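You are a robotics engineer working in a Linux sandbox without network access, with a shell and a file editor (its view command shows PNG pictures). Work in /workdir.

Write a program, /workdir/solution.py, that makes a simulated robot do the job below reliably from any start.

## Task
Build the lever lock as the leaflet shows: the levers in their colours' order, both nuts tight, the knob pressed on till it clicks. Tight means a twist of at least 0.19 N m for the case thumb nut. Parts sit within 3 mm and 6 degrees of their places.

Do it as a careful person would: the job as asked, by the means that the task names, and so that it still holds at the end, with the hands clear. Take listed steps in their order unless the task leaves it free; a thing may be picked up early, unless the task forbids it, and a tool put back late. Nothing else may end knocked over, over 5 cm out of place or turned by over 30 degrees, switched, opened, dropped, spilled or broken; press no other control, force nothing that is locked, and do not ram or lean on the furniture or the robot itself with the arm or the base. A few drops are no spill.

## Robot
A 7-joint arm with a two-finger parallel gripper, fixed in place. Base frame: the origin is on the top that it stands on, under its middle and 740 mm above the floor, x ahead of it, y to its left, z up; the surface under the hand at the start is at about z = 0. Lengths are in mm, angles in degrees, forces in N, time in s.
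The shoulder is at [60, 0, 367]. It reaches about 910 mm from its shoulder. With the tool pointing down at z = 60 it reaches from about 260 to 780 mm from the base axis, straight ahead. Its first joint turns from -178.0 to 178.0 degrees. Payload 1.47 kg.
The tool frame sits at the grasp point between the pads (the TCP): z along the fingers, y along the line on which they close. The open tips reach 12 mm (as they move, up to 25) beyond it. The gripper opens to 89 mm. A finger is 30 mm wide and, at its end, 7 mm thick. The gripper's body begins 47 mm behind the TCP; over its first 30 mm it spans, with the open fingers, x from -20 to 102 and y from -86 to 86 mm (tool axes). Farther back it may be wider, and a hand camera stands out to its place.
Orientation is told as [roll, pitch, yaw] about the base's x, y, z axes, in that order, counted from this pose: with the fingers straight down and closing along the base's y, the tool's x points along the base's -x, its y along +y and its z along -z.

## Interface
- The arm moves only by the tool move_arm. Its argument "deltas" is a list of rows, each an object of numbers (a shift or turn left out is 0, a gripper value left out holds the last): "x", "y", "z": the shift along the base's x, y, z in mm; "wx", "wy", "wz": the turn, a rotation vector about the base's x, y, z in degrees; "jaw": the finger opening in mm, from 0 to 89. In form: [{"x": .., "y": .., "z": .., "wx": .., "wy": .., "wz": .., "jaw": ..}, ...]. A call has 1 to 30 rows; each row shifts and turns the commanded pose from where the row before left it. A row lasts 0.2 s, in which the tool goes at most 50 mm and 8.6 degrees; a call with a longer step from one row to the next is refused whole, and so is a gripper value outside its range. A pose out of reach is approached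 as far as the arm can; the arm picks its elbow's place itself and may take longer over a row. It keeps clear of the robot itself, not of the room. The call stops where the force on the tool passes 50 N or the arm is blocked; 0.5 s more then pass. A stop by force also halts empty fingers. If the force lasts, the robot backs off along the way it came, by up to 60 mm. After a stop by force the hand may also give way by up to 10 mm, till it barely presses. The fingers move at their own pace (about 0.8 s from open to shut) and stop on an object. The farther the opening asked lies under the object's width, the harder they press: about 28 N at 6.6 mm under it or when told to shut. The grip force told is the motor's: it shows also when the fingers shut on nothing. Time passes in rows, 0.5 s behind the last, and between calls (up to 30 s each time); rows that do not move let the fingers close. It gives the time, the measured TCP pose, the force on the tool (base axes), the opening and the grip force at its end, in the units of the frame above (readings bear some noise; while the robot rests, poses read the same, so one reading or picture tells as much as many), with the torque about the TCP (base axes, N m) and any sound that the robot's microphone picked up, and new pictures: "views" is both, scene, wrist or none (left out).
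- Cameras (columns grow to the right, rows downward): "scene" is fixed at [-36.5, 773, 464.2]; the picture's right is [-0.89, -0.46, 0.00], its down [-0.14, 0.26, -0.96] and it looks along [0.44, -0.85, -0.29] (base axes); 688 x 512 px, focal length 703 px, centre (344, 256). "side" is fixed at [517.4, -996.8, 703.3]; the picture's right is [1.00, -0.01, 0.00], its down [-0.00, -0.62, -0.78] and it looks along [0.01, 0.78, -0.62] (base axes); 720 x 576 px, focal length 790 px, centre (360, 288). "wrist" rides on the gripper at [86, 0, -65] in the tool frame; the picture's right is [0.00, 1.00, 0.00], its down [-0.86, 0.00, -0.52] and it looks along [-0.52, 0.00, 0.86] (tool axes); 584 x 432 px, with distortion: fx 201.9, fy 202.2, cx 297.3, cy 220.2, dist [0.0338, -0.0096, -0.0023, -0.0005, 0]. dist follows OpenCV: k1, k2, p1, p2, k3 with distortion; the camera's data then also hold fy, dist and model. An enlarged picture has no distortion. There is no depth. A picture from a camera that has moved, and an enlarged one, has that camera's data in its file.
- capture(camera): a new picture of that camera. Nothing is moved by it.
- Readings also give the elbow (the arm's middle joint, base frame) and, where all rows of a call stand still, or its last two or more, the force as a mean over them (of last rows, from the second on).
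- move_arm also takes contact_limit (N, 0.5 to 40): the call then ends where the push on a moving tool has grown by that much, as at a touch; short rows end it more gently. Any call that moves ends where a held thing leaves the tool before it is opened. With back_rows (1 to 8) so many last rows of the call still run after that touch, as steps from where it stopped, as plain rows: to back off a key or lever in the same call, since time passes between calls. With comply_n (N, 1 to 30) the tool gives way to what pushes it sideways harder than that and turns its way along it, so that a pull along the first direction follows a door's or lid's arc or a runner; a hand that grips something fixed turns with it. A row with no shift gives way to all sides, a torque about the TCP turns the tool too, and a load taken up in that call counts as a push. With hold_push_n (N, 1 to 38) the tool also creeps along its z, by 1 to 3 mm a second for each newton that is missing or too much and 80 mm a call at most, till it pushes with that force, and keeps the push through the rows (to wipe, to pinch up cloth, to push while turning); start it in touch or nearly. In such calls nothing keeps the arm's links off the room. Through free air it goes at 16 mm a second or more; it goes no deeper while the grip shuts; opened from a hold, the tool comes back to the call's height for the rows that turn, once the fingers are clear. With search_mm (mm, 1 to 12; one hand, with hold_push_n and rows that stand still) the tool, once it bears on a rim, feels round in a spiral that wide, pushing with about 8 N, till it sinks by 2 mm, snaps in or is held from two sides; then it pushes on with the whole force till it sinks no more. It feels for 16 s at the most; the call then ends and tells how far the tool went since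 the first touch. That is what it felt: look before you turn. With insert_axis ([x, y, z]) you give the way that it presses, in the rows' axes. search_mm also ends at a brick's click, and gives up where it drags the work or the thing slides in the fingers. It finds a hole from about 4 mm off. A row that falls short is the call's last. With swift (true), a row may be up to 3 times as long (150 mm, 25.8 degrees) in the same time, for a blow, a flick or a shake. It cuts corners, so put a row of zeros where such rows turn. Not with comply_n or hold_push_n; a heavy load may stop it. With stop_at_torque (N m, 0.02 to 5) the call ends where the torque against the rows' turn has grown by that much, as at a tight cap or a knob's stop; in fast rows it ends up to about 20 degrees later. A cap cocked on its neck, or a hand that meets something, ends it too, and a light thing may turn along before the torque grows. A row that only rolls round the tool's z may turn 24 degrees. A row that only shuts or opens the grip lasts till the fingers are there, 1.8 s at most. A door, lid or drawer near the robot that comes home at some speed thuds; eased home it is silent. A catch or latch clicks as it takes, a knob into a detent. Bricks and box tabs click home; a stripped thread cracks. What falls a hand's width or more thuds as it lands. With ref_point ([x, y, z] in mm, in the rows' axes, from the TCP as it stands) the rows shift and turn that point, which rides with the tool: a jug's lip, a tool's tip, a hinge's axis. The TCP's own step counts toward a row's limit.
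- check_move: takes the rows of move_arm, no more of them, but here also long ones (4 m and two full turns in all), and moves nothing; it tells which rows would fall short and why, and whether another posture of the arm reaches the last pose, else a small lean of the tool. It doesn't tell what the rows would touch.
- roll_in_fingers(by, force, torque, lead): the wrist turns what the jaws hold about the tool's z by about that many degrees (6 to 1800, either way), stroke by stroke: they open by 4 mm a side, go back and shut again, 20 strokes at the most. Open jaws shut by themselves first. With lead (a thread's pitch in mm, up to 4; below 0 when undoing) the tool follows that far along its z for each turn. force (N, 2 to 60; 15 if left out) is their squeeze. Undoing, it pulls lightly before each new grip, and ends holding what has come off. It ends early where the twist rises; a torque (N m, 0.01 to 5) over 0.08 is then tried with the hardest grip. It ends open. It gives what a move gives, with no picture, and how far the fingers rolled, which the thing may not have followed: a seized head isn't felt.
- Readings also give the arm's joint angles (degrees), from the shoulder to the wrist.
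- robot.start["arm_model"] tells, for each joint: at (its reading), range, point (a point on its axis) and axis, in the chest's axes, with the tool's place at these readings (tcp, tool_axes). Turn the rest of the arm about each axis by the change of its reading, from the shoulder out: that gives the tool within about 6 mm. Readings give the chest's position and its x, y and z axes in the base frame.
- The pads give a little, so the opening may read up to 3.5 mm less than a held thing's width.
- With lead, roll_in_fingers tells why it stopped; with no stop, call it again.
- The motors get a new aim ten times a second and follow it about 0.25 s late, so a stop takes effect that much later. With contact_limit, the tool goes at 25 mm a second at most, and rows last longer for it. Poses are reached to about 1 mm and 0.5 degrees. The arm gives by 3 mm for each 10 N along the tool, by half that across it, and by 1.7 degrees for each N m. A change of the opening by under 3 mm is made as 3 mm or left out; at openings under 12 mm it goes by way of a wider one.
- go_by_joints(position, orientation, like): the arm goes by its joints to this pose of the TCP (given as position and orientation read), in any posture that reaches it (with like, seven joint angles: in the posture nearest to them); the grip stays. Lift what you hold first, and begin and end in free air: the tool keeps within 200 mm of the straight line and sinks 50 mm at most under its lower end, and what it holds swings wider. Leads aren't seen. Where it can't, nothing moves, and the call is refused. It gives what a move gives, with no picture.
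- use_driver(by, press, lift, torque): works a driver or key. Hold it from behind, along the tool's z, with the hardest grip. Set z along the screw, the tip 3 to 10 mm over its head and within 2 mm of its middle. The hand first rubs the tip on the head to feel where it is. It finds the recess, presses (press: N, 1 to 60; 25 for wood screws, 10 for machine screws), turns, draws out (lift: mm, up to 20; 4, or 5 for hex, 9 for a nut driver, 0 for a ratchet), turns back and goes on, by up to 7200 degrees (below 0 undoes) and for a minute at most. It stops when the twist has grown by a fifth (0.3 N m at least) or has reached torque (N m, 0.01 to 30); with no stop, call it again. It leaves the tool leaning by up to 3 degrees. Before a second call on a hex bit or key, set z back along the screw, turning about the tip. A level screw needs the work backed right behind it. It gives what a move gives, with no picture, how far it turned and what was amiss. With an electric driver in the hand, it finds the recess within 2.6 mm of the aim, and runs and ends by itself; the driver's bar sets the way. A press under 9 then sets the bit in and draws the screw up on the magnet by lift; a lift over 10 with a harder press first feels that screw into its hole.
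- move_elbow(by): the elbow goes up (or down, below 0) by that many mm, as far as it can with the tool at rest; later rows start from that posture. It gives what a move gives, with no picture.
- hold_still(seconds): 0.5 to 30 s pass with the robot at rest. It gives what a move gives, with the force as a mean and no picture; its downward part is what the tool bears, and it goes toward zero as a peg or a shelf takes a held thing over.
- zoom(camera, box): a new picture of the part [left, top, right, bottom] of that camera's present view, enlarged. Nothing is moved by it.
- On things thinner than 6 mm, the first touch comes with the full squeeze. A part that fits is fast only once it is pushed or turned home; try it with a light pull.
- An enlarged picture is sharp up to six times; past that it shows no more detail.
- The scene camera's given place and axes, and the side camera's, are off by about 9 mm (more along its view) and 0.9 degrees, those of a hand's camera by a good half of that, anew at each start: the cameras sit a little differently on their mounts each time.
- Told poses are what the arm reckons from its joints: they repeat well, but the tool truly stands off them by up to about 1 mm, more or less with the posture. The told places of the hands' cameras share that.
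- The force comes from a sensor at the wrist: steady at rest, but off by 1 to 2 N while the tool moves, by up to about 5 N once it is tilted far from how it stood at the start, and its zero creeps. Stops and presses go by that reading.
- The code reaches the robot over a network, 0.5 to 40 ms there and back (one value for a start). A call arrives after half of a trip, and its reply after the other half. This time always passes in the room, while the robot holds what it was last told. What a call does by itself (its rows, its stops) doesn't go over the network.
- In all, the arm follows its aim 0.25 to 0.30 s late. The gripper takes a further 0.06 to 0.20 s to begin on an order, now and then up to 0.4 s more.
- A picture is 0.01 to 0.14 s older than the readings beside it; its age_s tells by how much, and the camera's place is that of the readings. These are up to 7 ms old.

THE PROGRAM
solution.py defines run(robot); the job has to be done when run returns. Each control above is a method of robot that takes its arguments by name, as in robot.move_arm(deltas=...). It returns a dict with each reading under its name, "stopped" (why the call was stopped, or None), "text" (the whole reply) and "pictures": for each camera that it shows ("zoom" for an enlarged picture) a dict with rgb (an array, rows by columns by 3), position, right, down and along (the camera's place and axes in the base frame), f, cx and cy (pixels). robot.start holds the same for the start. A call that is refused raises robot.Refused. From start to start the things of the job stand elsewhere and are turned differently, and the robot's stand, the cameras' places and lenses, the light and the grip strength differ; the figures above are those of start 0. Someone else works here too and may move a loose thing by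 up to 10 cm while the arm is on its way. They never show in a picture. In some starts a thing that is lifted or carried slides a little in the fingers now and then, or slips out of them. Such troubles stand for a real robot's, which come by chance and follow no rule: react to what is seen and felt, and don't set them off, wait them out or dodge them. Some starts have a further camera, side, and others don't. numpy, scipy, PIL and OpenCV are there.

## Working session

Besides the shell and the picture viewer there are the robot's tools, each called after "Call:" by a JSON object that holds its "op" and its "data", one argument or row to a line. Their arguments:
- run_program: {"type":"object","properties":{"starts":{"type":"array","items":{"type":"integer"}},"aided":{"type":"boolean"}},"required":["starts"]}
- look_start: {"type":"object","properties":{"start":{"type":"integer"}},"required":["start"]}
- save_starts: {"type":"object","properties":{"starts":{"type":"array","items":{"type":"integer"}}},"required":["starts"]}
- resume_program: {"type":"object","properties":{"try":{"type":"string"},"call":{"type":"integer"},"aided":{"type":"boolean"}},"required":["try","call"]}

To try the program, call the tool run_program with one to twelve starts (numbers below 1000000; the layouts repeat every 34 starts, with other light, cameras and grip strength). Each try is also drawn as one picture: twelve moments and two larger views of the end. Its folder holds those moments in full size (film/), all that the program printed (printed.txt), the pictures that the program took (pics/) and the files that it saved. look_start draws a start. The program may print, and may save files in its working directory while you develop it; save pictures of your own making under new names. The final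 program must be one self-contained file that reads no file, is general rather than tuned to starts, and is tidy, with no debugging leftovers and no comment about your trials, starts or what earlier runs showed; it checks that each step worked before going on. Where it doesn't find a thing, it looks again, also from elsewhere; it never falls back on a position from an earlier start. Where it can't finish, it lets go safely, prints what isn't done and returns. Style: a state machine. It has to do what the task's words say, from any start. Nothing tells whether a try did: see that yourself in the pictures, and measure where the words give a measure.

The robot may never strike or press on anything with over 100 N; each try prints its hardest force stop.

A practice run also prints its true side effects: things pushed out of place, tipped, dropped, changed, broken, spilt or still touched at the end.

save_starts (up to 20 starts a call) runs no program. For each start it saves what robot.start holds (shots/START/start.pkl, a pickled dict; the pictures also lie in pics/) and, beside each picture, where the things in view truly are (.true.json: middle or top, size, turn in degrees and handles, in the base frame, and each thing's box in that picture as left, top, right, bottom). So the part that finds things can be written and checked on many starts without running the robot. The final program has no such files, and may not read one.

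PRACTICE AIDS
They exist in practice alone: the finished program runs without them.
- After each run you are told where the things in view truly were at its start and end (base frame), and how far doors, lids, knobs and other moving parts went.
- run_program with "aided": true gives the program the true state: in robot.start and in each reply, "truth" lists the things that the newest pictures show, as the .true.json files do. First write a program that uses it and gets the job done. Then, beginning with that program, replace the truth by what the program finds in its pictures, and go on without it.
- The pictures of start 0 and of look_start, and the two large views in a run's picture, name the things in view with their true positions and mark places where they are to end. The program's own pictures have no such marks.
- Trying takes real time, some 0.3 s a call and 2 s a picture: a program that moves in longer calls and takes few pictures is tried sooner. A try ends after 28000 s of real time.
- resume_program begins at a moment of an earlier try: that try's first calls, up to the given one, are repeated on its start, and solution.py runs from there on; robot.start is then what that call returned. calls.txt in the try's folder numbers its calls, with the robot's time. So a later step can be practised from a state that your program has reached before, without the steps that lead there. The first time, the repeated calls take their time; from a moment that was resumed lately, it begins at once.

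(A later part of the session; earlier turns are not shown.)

```bash
cd /workdir; cat src/c_models.py src/d_vision.py
```

```text
# ----------------------------------------------------------------------------------------------- the kit
# The kit's frame has its origin on the table under the middle of the case. The bolts point along its x.

MAT_TOP, BASE_TOP, FLOOR, WALL_TOP, STUD_TOP = 11.0, 29.0, 33.0, 61.0, 75.0
MAT = (-302, 336, -153, 144)
LEAFLET_FOOT, LEAFLET_LEAN = 176, 24
SHELF_FRONT, SHELF_BOTTOM = 170, 668        # the shelf on the wall behind the leaflet
PIVOT, SPINDLE_AXIS, KEY_AXIS, STUDS = (-20, -24), (-42, 34), (14, 4), ((52, 5), (-58, -30))
ON_EDGE = turn(x=90)


def keyhole(x, y, radius, slot, end):
    angle = np.degrees(np.arcsin(slot / radius))
    return arc(x, y, radius, angle - 180, 180 - angle) + [(end, y + slot), (end, y - slot)]


def case_shape():
    x, y = 71.5, 54.5
    walls = [(75, -38), (x, -38), (x, -y), (-x, -y), (-x, y), (x, y), (x, 45), (75, 45),
             (75, 58), (-75, 58), (-75, -58), (75, -58)]
    post = [(0, FLOOR), (5, FLOOR), (5, WALL_TOP), (3, WALL_TOP), (3, STUD_TOP - 2), (2, STUD_TOP), (0, STUD_TOP)]
    guides = ((-12.7, 25.8), (-12.7, 42.2), (-49.3, 14), (-34.7, 14))
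    return Shape(Prism(walls, FLOOR, WALL_TOP), block(x, 75, -10, 23, FLOOR, WALL_TOP),
                 block(-75, 75, -58, 58, BASE_TOP, FLOOR, 0.3), block(-87, 119, -68.5, 68.5, MAT_TOP, BASE_TOP, 0.2),
                 tube(*SPINDLE_AXIS, 10.5, 12.85, FLOOR, 37.8), tube(*KEY_AXIS, 9.6, 11.9, FLOOR, 36.8),
                 block(4.4, 8.9, 2.65, 5.35, FLOOR, 36.8), pin(*PIVOT, 3, FLOOR, 60.6, 1.5, 2.6),
                 *(pin(*at, 2.5, FLOOR, 45.1, 1.3, 2) for at in guides), *(Lathe(post, *at) for at in STUDS),
                 *(pin(100, side, 3, BASE_TOP, 59, 1.5, 3) for side in (-30, 30)))


def holders_shape():
    """The wooden strips and blocks that are fixed to the mat."""
    strips = [block(x - 3, x + 3, y - 10, y + 10, MAT_TOP, 19) for x in (-261, -221) for y in span(-121, 111, 58)]
    strips += [block(-164, -134, y - 3, y + 3, MAT_TOP, 18) for y in (-105, -29.5)]
    strips += [block(x - 3, x + 3, 25, 115, MAT_TOP, 19) for x in (193, 283)]
    blocks = [Prism(rectangle(34, 58, -132, -108), MAT_TOP, 31, [rectangle(41.4, 50.6, -124.6, -115.4)]),
              Prism(rectangle(89, 123, -132, -108), MAT_TOP, 31, [keyhole(111, -120, 4.3, 2.3, 96)])]
    return Shape(*strips, *blocks, cell=1.0)


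def dead_bolt_shape():
    return Shape(Prism(rectangle(-62, 24, -13, 13), 0, 4, [rectangle(-51.6, -36.1, -3.6, 3.6, 1.5)]),
                 block(24, 62, -13, 13, 0, 18), pin(-4, 0, 2.5, 4, 26, 1.3, 2.5))


def lever_shape():
    outline = arc(0, 0, 10, 100, 260) + [(20, -14)] + arc(56, -10, 4, 270, 360) + arc(56, 10, 4, 0, 90) + [(20, 14)]
    return Shape(Prism(outline, 0, 3, [arc(0, 0, 3.55), rectangle(28, 34.5, -7, 7), rectangle(40.8, 47.4, -7, 7)]))


def follower_shape():
    return Shape(Prism(arc(0, 0, 10), 0, 27, [rectangle(-4.46, 4.46, -4.46, 4.46)]),
                 block(-3.9, 3.9, -26, -9.2, 4.3, 10.8))


def curtain_shape():
    outer, inner = np.degrees(np.arcsin([2.3 / 9, 2.3 / 4.3]))
    return Shape(Prism(arc(0, 0, 9, outer - 180, 180 - outer) + arc(0, 0, 4.3, 180 - inner, inner - 180), 0, 24))


def latch_shape():
    head = [(23.2, 0), (55, 0), (55, 3.6), (44, 18), (23.2, 18)]
    return Shape(block(-55, -49, -12, 12, 0, 10), block(-49, 23.2, -5, 5, 0, 10), Prism(head, -10, 10, frame=ON_EDGE))


def keep_shape():
    outline = [(15, -58), (15, 58), (-15, 58), (-15, 48), (1.2, 48), (1.2, -41), (-15, -41), (-15, -58)]
    return Shape(Prism(outline, 0, 32, [arc(8, side, 3.5) for side in (-30, 30)]), block(-15, 1.2, -41, 48, 27, 32))


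def cover_shape():
    slot = keyhole(*KEY_AXIS, 4.3, 2.3, -1)
    holes = [arc(*at, 3.5) for at in STUDS] + [arc(*SPINDLE_AXIS, 6.5)]
    return Shape(Prism(rectangle(-10, 26, -8, 16, 10), 4, 15, [slot]),
                 clear=[Prism(rectangle(-75, 75, -58, 58), 0, 4, holes, trust=0.4)])


def nut_shape():
    return Shape(Lathe([(3.7, 0), (7.4, 0), (7.4, 3), (11.6, 3), (12.3, 3.8), (12.3, 12.2), (11.6, 13), (3.7, 13),
                        (3.4, 12.5), (3.4, 0.5)]))


def spindle_shape():
    return Shape(block(-3.9, 3.9, -3.9, 3.9, 0, 35), pin(0, 0, 5.7, 35, 59, 4.5, 3))


def knob_shape():
    under = [(23 * np.cos(a) ** 0.81, 32 - 12.6 * np.sin(a) ** 0.52) for a in np.radians(np.arange(60, 0, -7.5))]
    dome = [(23 * np.cos(a) ** 0.56, 32 + 12 * np.sin(a) ** 0.85) for a in np.radians(np.arange(0, 90, 7.5))]
    return Shape(Lathe([(6.2, 0), (14, 0), (14, 2), (9, 5), (9, 18), *under, *dome, (0, 44), (0, 24), (6.2, 24)]))


def key_shape():
    return Shape(pin(0, 0, 3.55, 0, 57, 3.55, 0.01), Prism(arc(0, 70, 14), -3, 3, [arc(0, 70, 6.5)], frame=ON_EDGE),
                 block(-13.5, -3, -1.5, 1.5, 5, 19, 0))


CASE, HOLDERS, BARE_MAT = case_shape(), holders_shape(), Shape(block(*MAT, 0, MAT_TOP), cell=4.0)


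@dataclass(eq=False)
class Handle:
    """Two opposite faces for the fingers, which close along the y of one of the frames."""
    width: float
    across: tuple               # the faces' extent along the frame's x
    up: tuple                   # and along its z
    frames: tuple = (np.eye(4),)
    depths: tuple = ()          # heights to try for the pads' lowest corner, where even steps will not do
    margin: float = 2.5         # how far inside the pads' sides a point has to lie to count as held


@dataclass(eq=False)
class Kind:
    """What is known of a sort of part before it is seen."""
    shape: Shape
    mass: float                 # in g
    handles: tuple
    rests: tuple                # the directions, in the part's frame, that may point up as it lies around
    homes: tuple = ()           # its poses in the kit's holders
    twins: tuple = (np.eye(4),)     # the turns that change nothing
    likes: tuple = ()           # the turns that change little in its looks
    drop: float = 0.0           # how far above its seat it may be let go
    play: float = 2.0           # how far it may sit turned about the tool's axis between the pads
    proud: float = 0.0          # how far above its seat it comes to rest until it is screwed or pressed home

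    def nearest(self, pose, other):
        """Of the poses that are the same as this one, the one that is turned least from another."""
        return min((pose @ twin for twin in self.twins), key=lambda same: norm(step_between(same, other)[3:]))


def leaning(*turns):
    return tuple(turn(*by)[2, :3] for by in turns)


def spins(step, end=360):
    return tuple(turn(z=angle) for angle in range(0, end, step))


def about(height, *turns):
    return tuple(shift(z=height) @ by @ shift(z=-height) for by in turns)


ROUND, FLIP, ACROSS = spins(15, 180), turn(x=180), turn(z=90)
UP, OVER, SIDES = (EZ,), (-EZ,), (EY, -EY)
DEAD_BOLT = Kind(dead_bolt_shape(), 210,
                 (Handle(26, (-60, 60), (0, 4), depths=(-2, 0.7)), Handle(26, (24, 62), (0, 18)),
                  Handle(18, (24, 62), (-13, 13), (shift(z=9) @ ON_EDGE,))),
                 UP + SIDES + leaning((0, 6), (0, -6), (0, 173)), (shift(-149, -83, 18) @ ACROSS,), drop=7)
LEVER_OVER = shift(z=3) @ FLIP
LEVER = Kind(lever_shape(), 35, (Handle(28, (42, 57), (0, 3), (np.eye(4), LEVER_OVER), (-7, -5, -3, -1.5, 0.5), 1.2),),
             UP + OVER, tuple(shift(-276, y, 19) for y in span(-121, 111, 58)), drop=7)
FOLLOWER = Kind(follower_shape(), 65, (Handle(20, (0, 0), (0, 27), ROUND),),
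                UP + OVER + (-EY, unit((1, 0.25, 0)), unit((-1, 0.25, 0))), likes=about(13.5, turn(y=180)), drop=1)
CURTAIN = Kind(curtain_shape(), 36, (Handle(18, (0, 0), (0, 24), ROUND),), UP + SIDES + (EX, -EX),
               twins=about(12, np.eye(4), FLIP), likes=spins(24)[1:], drop=1)
LATCH = Kind(latch_shape(), 150,
             (Handle(10, (-49, 23), (0, 10), depths=(0.7, 2, 4)), Handle(20, (24, 47), (0, 18)),
              Handle(18, (24, 44), (-10, 10), (shift(z=9) @ ON_EDGE,))),
             UP + SIDES + leaning((0, 186)), drop=6)
KEEP = Kind(keep_shape(), 400,
            (Handle(30, (-56, 56), (27, 32), (ACROSS,)), Handle(13.8, (-22, 22), (0, 26), (shift(8.1) @ ACROSS,)),
             Handle(32, (-22, 22), (1.2, 15), (shift(z=16) @ turn(y=90) @ ACROSS,)),
             Handle(5, (-22, 22), (-15, 0), (shift(z=29.5) @ turn(y=90) @ ACROSS,))),
            UP + OVER + (EX, -EX) + leaning((11, 0), (-11, 0), (0, 18), (0, -18)),
            likes=about(16, *(turn(y=y) @ turn(z=z) for y in (0, 90, 180, 270) for z in (0, 180)))[1:], drop=14)
COVER = Kind(cover_shape(), 120, (Handle(24, (0, 16), (4, 15), (shift(y=4),), (4.8, 6)),), UP, (shift(238, 70, 19),))
NUT = Kind(nut_shape(), 48, (Handle(24.6, (0, 0), (4, 12), ROUND),),
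           UP + OVER + leaning((30, 0), (50, 0), (90, 0), (150, 0)), twins=spins(30),
           likes=about(8, FLIP) + about(6.5, FLIP), proud=6.5)
SPINDLE = Kind(spindle_shape(), 36, (Handle(11.4, (0, 0), (37, 56), ROUND),), (EX,), (shift(46, -120, 11),),
               twins=spins(90), likes=spins(22, 88)[1:])
KNOB = Kind(knob_shape(), 330, (Handle(46, (0, 0), (29, 33), ROUND),), UP + OVER + leaning((71, 0)), twins=spins(30),
            proud=2)
KEY = Kind(key_shape(), 45, (Handle(6, (-11, 11), (59, 81)), Handle(28, (-3, 3), (68, 72), (ACROSS,))), SIDES,
           (shift(111, -120, 11),), play=0.05)
PAINTS = {"red": (0.64, 0.19, 0.17), "yellow": (0.48, 0.39, 0.13), "green": (0.21, 0.53, 0.26),
          "blue": (0.18, 0.28, 0.54), "white": (0.36, 0.33, 0.31)}      # the levers from the bottom up


@dataclass(eq=False)
class Part:
    name: str
    kind: Kind
    seat: np.ndarray            # in the kit's frame
    pose: np.ndarray = None     # where it was last known to be
    lost_at: np.ndarray = None  # the place around which to look for it while its pose is unknown
    refused: tuple = ()         # tool poses that did not serve to pick it
    releases: tuple = ()        # the ways up in which it has been put down
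    fast: bool = False          # screwed or pressed home
    done: bool = False

    @property
    def body(self):
        return Body(self.kind.shape, self.pose)

    def lose(self):
        if self.pose is not None:
            self.lost_at, self.pose = self.body.middle, None

    def near_seat(self, kit):
        return norm((self.body.middle - apply(kit @ self.seat, self.kind.shape.middle))[:2]) < 10

    def sits(self, kit):
        """Whether it is in its seat or, if it has yet to be made fast, on its way there."""
        kind = self.kind
        step = step_between(kind.nearest(kit @ self.seat, self.pose), self.pose, kind.shape.middle)
        if kind.proud:
            return norm(step[:2]) < 2.5 and -2 < step[2] < 2 + (not self.fast) * kind.proud and norm(step[3:5]) < 5
        return norm(step[:2]) < 1.6 and abs(step[2]) < 1.2 and norm(step[3:5]) < 3 and abs(step[5]) < 4.5


def parts_list():
    """The parts in the leaflet's order."""
    levers = [Part(f"{colour} lever", LEVER, shift(*PIVOT, FLOOR + 4 + 3 * i)) for i, colour in enumerate(PAINTS)]
    nuts = [Part(f"{which} nut", NUT, shift(*at, WALL_TOP + 5)) for which, at in zip(("first", "second"), STUDS)]
    return [Part("dead bolt", DEAD_BOLT, shift(27.6, PIVOT[1], FLOOR)), *levers,
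            Part("follower", FOLLOWER, shift(*SPINDLE_AXIS, FLOOR)), Part("curtain", CURTAIN, shift(*KEY_AXIS, FLOOR)),
            Part("latch bolt", LATCH, shift(33, SPINDLE_AXIS[1], FLOOR)), Part("keep", KEEP, shift(92, 0, BASE_TOP)),
            Part("cover", COVER, shift(z=WALL_TOP)), *nuts, Part("spindle", SPINDLE, shift(*SPINDLE_AXIS, FLOOR)),
            Part("knob", KNOB, shift(*SPINDLE_AXIS, FLOOR + 35)), Part("key", KEY, shift(*KEY_AXIS, FLOOR))]


# ------------------------------------------------------------------------------------------------ vision

Fit = namedtuple("Fit", "pose score seen")     # score: how much of the model's edges the pictures bear out


def camera_pose(picture):
    axes = np.c_[picture["right"], picture["down"], picture["along"]]
    return rigid(Rotation.from_matrix(axes).as_matrix(), picture["position"])


def sample(image, pixels, fill=0):
    pixels = np.float32(pixels)
    return cv2.remap(image, pixels[..., 0], pixels[..., 1], cv2.INTER_LINEAR, borderValue=(fill,) * 4)


def slopes_of(image, blur):
    image = cv2.GaussianBlur(np.float32(image), (0, 0), blur)
    return cv2.Sobel(image, -1, 1, 0, scale=1 / 8), cv2.Sobel(image, -1, 0, 1, scale=1 / 8)


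def evened(weight, directions):
    """Weights under which the many points of a long straight edge count for less."""
    angle = np.arctan2(directions[:, 1], directions[:, 0])
    return weight / (np.cos(angle[:, None] - np.arange(12) * np.pi / 12) ** 16
                     @ np.bincount(np.int32(np.round(angle * 12 / np.pi)) % 12, weight, 12) + 0.1 * weight.sum()) ** 0.7


class View:
    """A picture without distortion, its camera's pose, and the boxes that stood in the way."""

    def __init__(self, picture, pose, screens=None):
        self.rgb, self.pose, self.screens = picture["rgb"], pose, screens
        self.f, self.centre = picture["f"], np.array([picture["cx"], picture["cy"]]) - 0.5
        self.size = np.array(self.rgb.shape[1::-1])
        self.claimed = np.zeros(self.rgb.shape[:2], np.uint8)      # where known bodies account for the edges

    @property
    def eye(self):
        return self.pose[:3, 3]

    def project(self, points):
        p = undo(self.pose, points)
        return p[..., :2] / np.maximum(p[..., 2:], 1.0) * self.f + self.centre

    def shows(self, pixels, margin=2):
        return ((pixels > margin) & (pixels < self.size - 1 - margin)).all(-1)

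    def scale(self, point):
        """Pixels per mm at a point."""
        return self.f / max(undo(self.pose, point)[2], 1.0)

    def spread(self, image, plane, size):
        """An image of this view as it falls on a plane, on a grid of whole x and y."""
        lens = np.array([[self.f, 0, self.centre[0]], [0, self.f, self.centre[1]], [0, 0, 1]])
        return cv2.warpPerspective(image, lens @ (inverse(self.pose) @ plane)[:3, [1, 0, 3]], tuple(size[::-1]),
                                   flags=cv2.INTER_LINEAR | cv2.WARP_INVERSE_MAP)

    @lru_cache(8)
    def slopes(self):
        return slopes_of(self.rgb, 0.8)

    @cached_property
    def unscreened(self):
        """A mask of the pixels that the fingers and the robot's stand leave free."""
        mask = np.ones(self.rgb.shape[:2], np.uint8)
        for pixels in map(self.project, self.screens.fillings()):
            if self.shows(pixels, -9999).any():
                cv2.fillConvexPoly(mask, cv2.convexHull(np.int32(pixels[self.shows(pixels, -9999)])), 0)
        return cv2.erode(mask, np.ones((5, 5)), borderValue=0)

    def contour(self, body, others=(), most=None):
        """The visible edge points of a body, with their weights, their pixels and the edges' normals there."""
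        points, along, weight = body.shape.contour(undo(body.pose, self.eye), most)
        points = apply(body.pose, points)
        pixels = self.project(points)
        keep = self.shows(pixels)
        for other in (*others, self.screens):
            if other is not None and keep.any():
                keep[keep] = ~other.hide(points[keep], self.eye)
        points, pixels = points[keep], pixels[keep]
        along = self.project(points + 0.1 * along[keep] @ body.pose[:3, :3].T) - pixels
        return points, weight[keep], pixels, unit(along) @ [[0, 1], [-1, 0]]

    def claim(self, bodies):
        """Marks the edges of these bodies, so that they do not pass for those of another."""
        for body in bodies:
            points, _, pixels, _ = self.contour(body)
            if len(points):
                marks = np.zeros_like(self.claimed)
                marks[tuple(np.int32(pixels + 0.5).T[::-1])] = 1
                size = 2 * round(max(1.0 * self.scale(points.mean(0)), 2)) + 1
                self.claimed |= cv2.dilate(marks, cv2.getStructuringElement(cv2.MORPH_ELLIPSE, (size, size)))

    def edges_across(self, pixels, normals, reach, count=4):
        """The offsets and strengths (0 to 1) of the best edges on a line across each point."""
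        offsets = np.arange(-reach - 1, reach + 2)
        line = pixels[:, None] + offsets[:, None] * normals[:, None]
        gx, gy = (sample(slope, line) for slope in self.slopes())
        nx, ny = normals[:, 0, None, None], normals[:, 1, None, None]
        across, along = norm(gx * nx + gy * ny), norm(gy * nx - gx * ny)
        left, mid, right = across[:, :-2], across[:, 1:-1], across[:, 2:]
        strongest = cv2.dilate(across, np.ones((1, 7)))[:, 1:-1]
        peak = (mid > left) & (mid >= right) & (mid > 0.5 * strongest)
        strength = np.maximum(mid - 1.5 * along[:, 1:-1] - 0.8, 0) * peak
        offset = offsets[1:-1] + 0.5 * (right - left) / np.maximum(2 * mid - left - right, 1e-6) * peak
        best = np.argsort(-strength, 1)[:, :count]
        strength = np.take_along_axis(strength, best, 1)
        return np.take_along_axis(offset, best, 1), strength / (strength + 5)

    def motion(self, points, normals):
        """How far each edge point moves across its edge, in pixels, as it shifts by 1 mm along x, y and z."""
        p = undo(self.pose, points)
        local = np.c_[normals, -np.sum(normals * p[:, :2], 1) / p[:, 2]] * (self.f / p[:, 2:])
        return local @ self.pose[:3, :3].T


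def refine(body, views, others=(), spread=(3, 3, 3, 5, 5, 5), frame=np.eye(4), reach=3.0, slack=0.15, most=900):
    """Fits a body's pose to the edges in the views.

    spread is how far the pose may be off, along and about the axes of frame; reach is how far from the
    model an edge is sought, and slack how far the views may disagree, both in mm.
    """
    shape, pose = body
    axes = np.kron(np.eye(2), frame[:3, :3])
    prior = axes @ np.diag(1 / np.square(spread)) @ axes.T
    score = seen = 0.0
    rounds = np.geomspace(reach, min(reach, 4 * slack), 4 if reach > 1.5 else 2)
    for wide, narrow in zip(rounds, np.r_[rounds[1:], 2 * slack]):
        pivot = apply(pose, shape.middle)
        rows = []
        for view in views:
            points, weight, pixels, normals = view.contour(Body(shape, pose), others, most)
            if len(points) < 8:
                continue
            motion = view.motion(points, normals)
            scale = norm(motion)[:, None]
            offset, strength = view.edges_across(pixels, normals, int(np.clip(wide * np.median(scale), 3, 45)))
            slope = np.c_[motion, np.radians(np.cross(points - pivot, motion))] / scale
            even = evened(weight, normals)
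            rows.append(np.c_[slope, offset / scale, strength, weight, np.maximum(slack, 0.7 / scale),
                              even * weight.sum() / even.sum(), view.claimed[tuple(np.int32(pixels + 0.5).T[::-1])]])
        if not rows:
            return Fit(pose, 0.0, 0.0)
        slope, offset, strength, weight, blur, even, claimed = np.split(np.vstack(rows), (6, 10, 14, 15, 16, 17), 1)
        weight = weight[:, 0]
        back = step_between(pose, body.pose, shape.middle)
        step = np.zeros(6)
        for width in np.geomspace(wide / 2, narrow / 2, 6):
            width = np.maximum(width, blur)
            belief = strength * np.exp(-0.5 * np.square((offset - (slope @ step)[:, None]) / width))
            share = belief / (belief.sum(1, keepdims=True) + 0.15)
            worth = weight * min(0.3, 40 * len(rows) / weight.sum()) / np.square(width[:, 0])
            step = np.linalg.solve(slope.T @ (slope * (worth * share.sum(1))[:, None]) + prior,
                                   slope.T @ (worth * (share * offset).sum(1)) + prior @ back)
        pose = nudged(pose, step, pivot)
        match = strength * np.exp(-0.5 * np.square((offset - (slope @ step)[:, None]) / (1.5 * blur)))
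        match = np.where(claimed, np.minimum(match, 0.3), match)
        score, seen = match.max(1) @ even[:, 0] / weight.sum(), weight.sum()
    return Fit(pose, score, seen)
```

```bash
cd /workdir; cat src/e_arm.py src/f_world.py
```

```text
# ----------------------------------------------------------------------------------------------- the arm

SHOULDER = np.array([60.0, 0.0, 367.0])
STAND_FRONT, STAND_SIDES, STAND_TOP = 138, (-135, 217), 102     # the plate that bears the arm and overhangs the table
STAND = Boxes([(np.eye(4), (-200, STAND_FRONT, *STAND_SIDES, 67, STAND_TOP))])
DOWN = turn(y=180)
CAMERA = rigid(np.array([[0, 1, 0], [-0.8562, 0, -0.5167], [-0.5167, 0, 0.8562]]).T, (86, 0, -65))
WIDE_OPEN = 89
PAD = 15.5          # half the width of a finger's pad
ROW_KEYS = ("x", "y", "z", "wx", "wy", "wz")


def tip_reach(opening):
    """How far the finger tips stand beyond the TCP."""
    return np.sqrt(55 ** 2 - (opening / 2 - 9) ** 2) - 29.7


def finger_boxes(opening):
    tip, gap = tip_reach(opening), opening / 2
    links = ((PAD, 7, 0, 41), (8, 13.5, 8, 41), (14, 16, 38, 55), (6, min(45, 86 - gap), 55, 100))
    return [(-x, x, side * gap, side * (gap + y), tip - low, tip - high)
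            for x, y, low, high in links for side in (1, -1)]


def hand_boxes(opening):
    body = [(-37, 37, -52, 52, -150, -45), (72, 106, -13, 13, -92, -55), (35, 90, -10, 10, -130, -80),
            (-55, -33, -25, 25, -118, -82), (-45, 45, -45, 45, -330, -150)]
    return Boxes((np.eye(4), limits) for limits in finger_boxes(opening) + body)


@lru_cache(None)
def hand_points(opening):
    """Points on the hand, dense at the finger ends; the rest is taken a little larger than it is."""
    boxes = hand_boxes(opening)
    points = []
    for number, (pose, half) in enumerate(zip(boxes.poses, boxes.half)):
        step, spare = (2.0, 0) if number < 4 else (7, 1) if number < 8 else (16, 5)
        grid = lattice(*(span(-h, h, step) for h in half + spare))
        points.append(apply(pose, grid[(np.abs(grid) > half + spare - 1e-6).any(1)]))
    points = np.vstack(points)
    sparse = (points[:, 2] > tip_reach(opening) - 12) | (np.arange(len(points)) % 3 == 0) | (points[:, 2] < -20)
    return np.float32(points[sparse])


@lru_cache(4)
def mitten_points(opening):
    """Points on the hand with the fingers anywhere up to this opening."""
    return np.unique(np.vstack([hand_points(round(between)) for between in span(0, opening, 30)]), axis=0)


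@lru_cache(None)
def hand_hull(opening):
    return hand_points(opening)[ConvexHull(hand_points(opening)).vertices]


def withdrawn(tool, distance):
    """A tool pose drawn back the steepest way that keeps the pads in their planes."""
    return shift(*distance * unit(EZ - tool[2, 1] * tool[:3, 1])) @ tool


def polar(pose):
    """A tool pose as the arm sees it: azimuth, radius, height, roll of the last joint, and lean."""
    azimuth = heading(pose[:3, 3] - SHOULDER)
    seen = turn(z=-azimuth) @ pose
    lean = aligning(-EZ, seen[:3, 2])
    roll = -heading((inverse(lean) @ seen)[:3, 0])
    return np.r_[azimuth, norm((pose[:3, 3] - SHOULDER)[:2]), pose[2, 3], roll, rotation_vector(lean)[:2]]


def from_polar(azimuth, radius, height, roll, lean_x=0.0, lean_y=0.0):
    return (shift(SHOULDER[0]) @ turn(z=azimuth) @ shift(radius, 0, height) @ turn(lean_x, lean_y)
            @ turn(z=180 - roll) @ DOWN)


class Chain:
    """The arm's joints, solved for many tool poses at once with the elbow up."""

    def __init__(self, start):
        model, chest = start["arm_model"], np.array(start["chest position"])
        self.at, self.points, self.axes = np.array(model["at"]), model["point"] + chest, unit(model["axis"])
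        self.low, self.high = np.transpose(model["range"]) + [[4, 4, 4, 39, 65, 55, 20], [-4, -4, -4, -3, -65, -6, -20]]
        self.tool = rigid(Rotation.from_matrix(np.transpose(model["tool_axes"])).as_matrix(), model["tcp"] + chest)
        self.kit = None

    def forward(self, joints):
        """The tool's poses, how they change with each joint, and where the joints are."""
        pose, points, axes = np.tile(np.eye(4), (len(joints), 1, 1)), [], []
        for angle, point, axis in zip(np.radians(joints - self.at).T, self.points, self.axes):
            points.append(pose[:, :3, :3] @ point + pose[:, :3, 3])
            axes.append(pose[:, :3, :3] @ axis)
            link = np.tile(np.eye(4), (len(joints), 1, 1))
            link[:, :3, :3] = Rotation.from_rotvec(angle[:, None] * axis).as_matrix()
            link[:, :3, 3] = point - link[:, :3, :3] @ point
            pose = pose @ link
        pose, points, axes = pose @ self.tool, np.stack(points, 1), np.stack(axes, 1)
        return pose, np.concatenate([np.cross(axes, pose[:, None, :3, 3] - points), 200 * axes], 2), points

    def solve(self, poses):
        """Joint angles for each pose, and whether they reach it."""
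        poses = np.asarray(poses)
        azimuth = heading((poses[:, :3, 3] - SHOULDER).T)
        joints = np.tile([0.0, 15, 0, 80, 0, 65, 0], (len(poses), 1))
        joints[:, 0], joints[:, 6] = azimuth, wrapped(azimuth - heading((poses[:, :3, 0] - poses[:, :3, 2] * (
            poses[:, 2:3, 0] / np.minimum(poses[:, 2:3, 2] - 1, -0.1))).T))
        for _ in range(24):
            now, slopes, places = self.forward(joints)
            twist = Rotation.from_matrix(poses[:, :3, :3] @ now[:, :3, :3].transpose(0, 2, 1)).as_rotvec()
            error = np.c_[poses[:, :3, 3] - now[:, :3, 3], 200 * twist]
            slopes[:, 2] = 0
            step = np.linalg.solve(slopes @ slopes.transpose(0, 2, 1) + 150 * np.eye(7), slopes @ error[..., None])
            step = np.degrees(step[..., 0])
            joints = np.clip(joints + step * 25 / np.maximum(np.abs(step).max(1, keepdims=True), 25),
                             self.low, self.high)
        return joints, (norm(error) < 1.5) & self.under_shelf(places)

    def under_shelf(self, places):
        """Whether the forearm and the wrist keep off the shelf."""
        if self.kit is None:
            return True
        limb = undo(self.kit, np.vstack([np.linspace(places[:, 3], places[:, 5], 8), places[None, :, 6]]))
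        return (norm(np.maximum((SHELF_FRONT, SHELF_BOTTOM) - limb[..., 1:], 0)) > 85).all(0)


class Arm:
    """Moves the tool, works the fingers and takes pictures with the hand's camera."""

    def __init__(self, robot):
        self.robot, self.reading, self.chain = robot, robot.start, Chain(robot.start)
        self.lens = robot.start["pictures"]["wrist"]
        self.mount = np.eye(4)      # how far the camera truly sits off its told place
        self.aim = self.tool        # the commanded pose, from which the rows count
        self.clicked = False        # whether a click has been heard

    @property
    def tool(self):
        lean = Rotation.from_euler("xyz", self.reading["orientation"], degrees=True).as_matrix()
        return rigid(lean, self.reading["position"]) @ DOWN

    @property
    def opening(self):
        return self.reading["width"]

    @property
    def force(self):
        return np.array(self.reading["ft_force"])

    @property
    def twist(self):
        """The torque against a turn to the right, as seen from above."""
        return self.reading["wrist_torque"][2]

    def order(self, rows, **options):
        self.reading = self.robot.move_arm(deltas=rows, **options)
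        self.clicked |= any(sound in str(self.reading.get("heard")) for sound in ("snap", "click"))

    def rows(self, poses, stride, swing=8.0):
        rows, last = [], self.aim
        for pose in poses:
            step = step_between(last, pose)
            count = max(1, int(np.ceil(max(norm(step[:3]) / stride, norm(step[3:]) / swing))))
            rows += [step / count] * count
            last = pose
        return rows

    def can_follow(self, poses):
        """Asks the robot whether it could lead the tool through these poses from its present posture."""
        rows = [dict(zip(ROW_KEYS, map(float, row))) for row in self.rows(poses, 999, 999)]
        return "every row is in reach" in self.robot.check_move(deltas=rows)["text"]

    def move(self, *poses, stride=48.0, swing=8.0, jaw=None, rest=1, **options):
        """Leads the tool through the poses; tells whether it got there without a stop."""
        rows = self.rows(poses, stride, swing) + [np.zeros(6)] * rest
        for first in range(0, len(rows), 30):
            deltas = [dict(zip(ROW_KEYS, map(float, row))) for row in rows[first:first + 30]]
            if jaw is not None:
                deltas[0]["jaw"] = float(np.clip(jaw, 0, WIDE_OPEN))
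            self.order(deltas, **options)
            for row in rows[first:first + 30]:
                self.aim = nudged(self.aim, row)
            if self.reading["stopped"] or norm(step_between(self.aim, self.tool)) > 5:
                self.aim = self.tool
                return False
        miss = step_between(self.aim, self.tool)
        if rest and "hold_push_n" not in options:
            self.aim = nudged(self.aim, miss * np.clip(norm(miss[:3]) - 0.3, 0.15, 0.7))
        return True

    def roll(self, angle, swing=23.0, **options):
        """Turns the tool to the right about its own axis."""
        legs = np.linspace(0, angle, 2 + int(abs(angle) / 100))[1:]
        return self.move(*(self.aim @ turn(z=leg) for leg in legs), swing=swing, **options)

    def settle(self, pose):
        """Goes to a pose nearby, as exactly as the motors' steps allow."""
        for _ in range(3):
            self.move(pose, stride=3, swing=2)
            if norm((pose - self.tool)[:2, 3]) < 0.35:
                return

    def grip(self, opening):
        self.order([{"jaw": float(np.clip(opening, 0, WIDE_OPEN))}])

    def raise_elbow(self, slack=0.1):
        """Brings the arm into the posture that the plans assume, with the tool at rest."""
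        if abs(np.sin(np.radians(self.reading["joint angles"][1:3])).prod()) > slack:
            self.reading = self.robot.move_elbow(by=250)

    @property
    def flipped(self):
        """Whether the shoulder or the wrist has turned over, which costs the arm much of its reach."""
        _, shoulder, upper_arm, _, forearm, wrist, _ = self.reading["joint angles"]
        return (abs(upper_arm) > 100 and shoulder < 0) or (abs(forearm) > 100 and wrist < 0)

    def go_by_joints(self, pose):
        """Goes to a pose in the posture that the plans assume."""
        angles = Rotation.from_matrix((pose @ DOWN)[:3, :3]).as_euler("xyz", degrees=True)
        self.reading = self.robot.go_by_joints(position=pose[:3, 3].tolist(), orientation=angles.tolist(),
                                               like=self.chain.solve([pose])[0][0].tolist())
        self.aim = self.tool

    def zoom(self, points, margin=8.0):
        """An enlarged view of these points, with a margin in mm around them."""
        seen = undo(self.tool @ CAMERA @ self.mount, np.atleast_2d(points))
        depth = np.maximum(seen[:, 2:], 20)
        flat = np.vstack([(seen[:, :2] + side) / depth for side in (-margin, margin)])
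        square = np.minimum(np.square(norm(flat)), 2.5)[:, None]
        bend = 1 + self.lens["dist"][0] * square + self.lens["dist"][1] * square ** 2
        size = np.array(self.lens["rgb"].shape[1::-1])
        pixels = np.clip(flat * bend * self.lens["f"] + (self.lens["cx"], self.lens["cy"]), 0, size)
        half = size * max((np.ptp(pixels, axis=0) / size).max(), 1 / 6) / 2
        middle = np.clip((pixels.min(0) + pixels.max(0)) / 2, half, size - half)
        box = [int(round(v)) for v in np.r_[middle - half, middle + half]]
        picture = self.robot.zoom(camera="wrist", box=box)["pictures"]["zoom"]
        told = camera_pose(picture)
        told[:3, 3] = (told[:3, 3] + apply(self.tool, CAMERA[:3, 3])) / 2
        fingers = Boxes((self.tool, box) for box in finger_boxes(self.opening))
        return View(picture, told @ self.mount, fingers + STAND)


# --------------------------------------------------------------------------------------------- obstacles

ROOMS = np.array([-1, 0, 0.5, 1, 2, 3.5, 6, 10])     # the steps in which room to the side is told


def ground(kit, x, y, inset=0):
    """The height of the table, the mat or the leaflet at these places."""
    u, v = (row[0] * x + row[1] * y + row[3] for row in np.float32(inverse(kit)[:2]))
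    mat = (u > MAT[0] + inset) & (u < MAT[1] - inset) & (v > MAT[2] + inset) & (v < MAT[3] - inset)
    leaflet = (v - LEAFLET_FOOT - 3 * inset) / np.float32(np.tan(np.radians(LEAFLET_LEAN)))
    return np.maximum(leaflet, np.float32(kit[2, 3]) + mat * np.float32(MAT_TOP))


class Terrain:
    """A height map of all that stands around a place."""

    def __init__(self, kit, bodies, centre, reach=250, cell=0.5):
        self.low, self.cell, self.size = np.float32(centre[:2]) - reach, cell, int(2 * reach / cell)
        x, y = np.ix_(*(low + (np.arange(self.size, dtype=np.float32) + 0.5) * cell for low in self.low))
        heights = np.zeros((self.size, self.size), np.float32)
        for body in bodies:
            if norm(body.middle[:2] - centre[:2]) < 1.5 * reach + body.shape.radius:
                points = apply(body.pose, body.shape.fine_skin if cell < 1.5 else body.shape.skin)
                np.maximum.at(heights, self.cells(points), np.float32(points[:, 2]))
        heights = cv2.morphologyEx(heights, cv2.MORPH_CLOSE, np.ones((3, 3)))
        heights[(x < STAND_FRONT + 1) & (y > STAND_SIDES[0] - 3) & (y < STAND_SIDES[1] + 3)] = STAND_TOP + 1
        heights[np.hypot(x - SHOULDER[0], y) < 72] = 600
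        if kit is not None:
            heights = np.maximum(heights, ground(kit, x, y))
        heights[[0, -1]] = heights[:, [0, -1]] = 0
        self.heights = heights

    @cached_property
    def widened(self):
        heights = np.int16(np.minimum(self.heights, 3000) * 10)
        discs = (cv2.getStructuringElement(cv2.MORPH_ELLIPSE, (2 * round(room / self.cell) + 1,) * 2)
                 for room in ROOMS[1:])
        maps = np.stack([cv2.dilate(heights, disc) for disc in discs], -1)
        maps[[0, -1]] = maps[:, [0, -1]] = 0
        return maps

    def cells(self, points):
        cells = np.clip(((points[..., :2] - self.low) / self.cell).astype(np.int32), 0, self.size - 1)
        return cells[..., 0], cells[..., 1]

    def lifts(self, poses, points):
        """How far the points must rise at each pose to be clear, for each step of room to the side."""
        poses = np.float32(poses)
        placed = np.float32(points) @ poses[:, :3, :3].transpose(0, 2, 1) + poses[:, None, :3, 3]
        return (self.widened[self.cells(placed)] - np.int16(placed[..., 2:] * 10)).max(1) / 10

    def room(self, poses, points, above=0.3):
        """How much room to the side the points have at each pose; below zero where they would touch."""
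        return ROOMS[(self.lifts(poses, points) <= -above).sum(1)]
```

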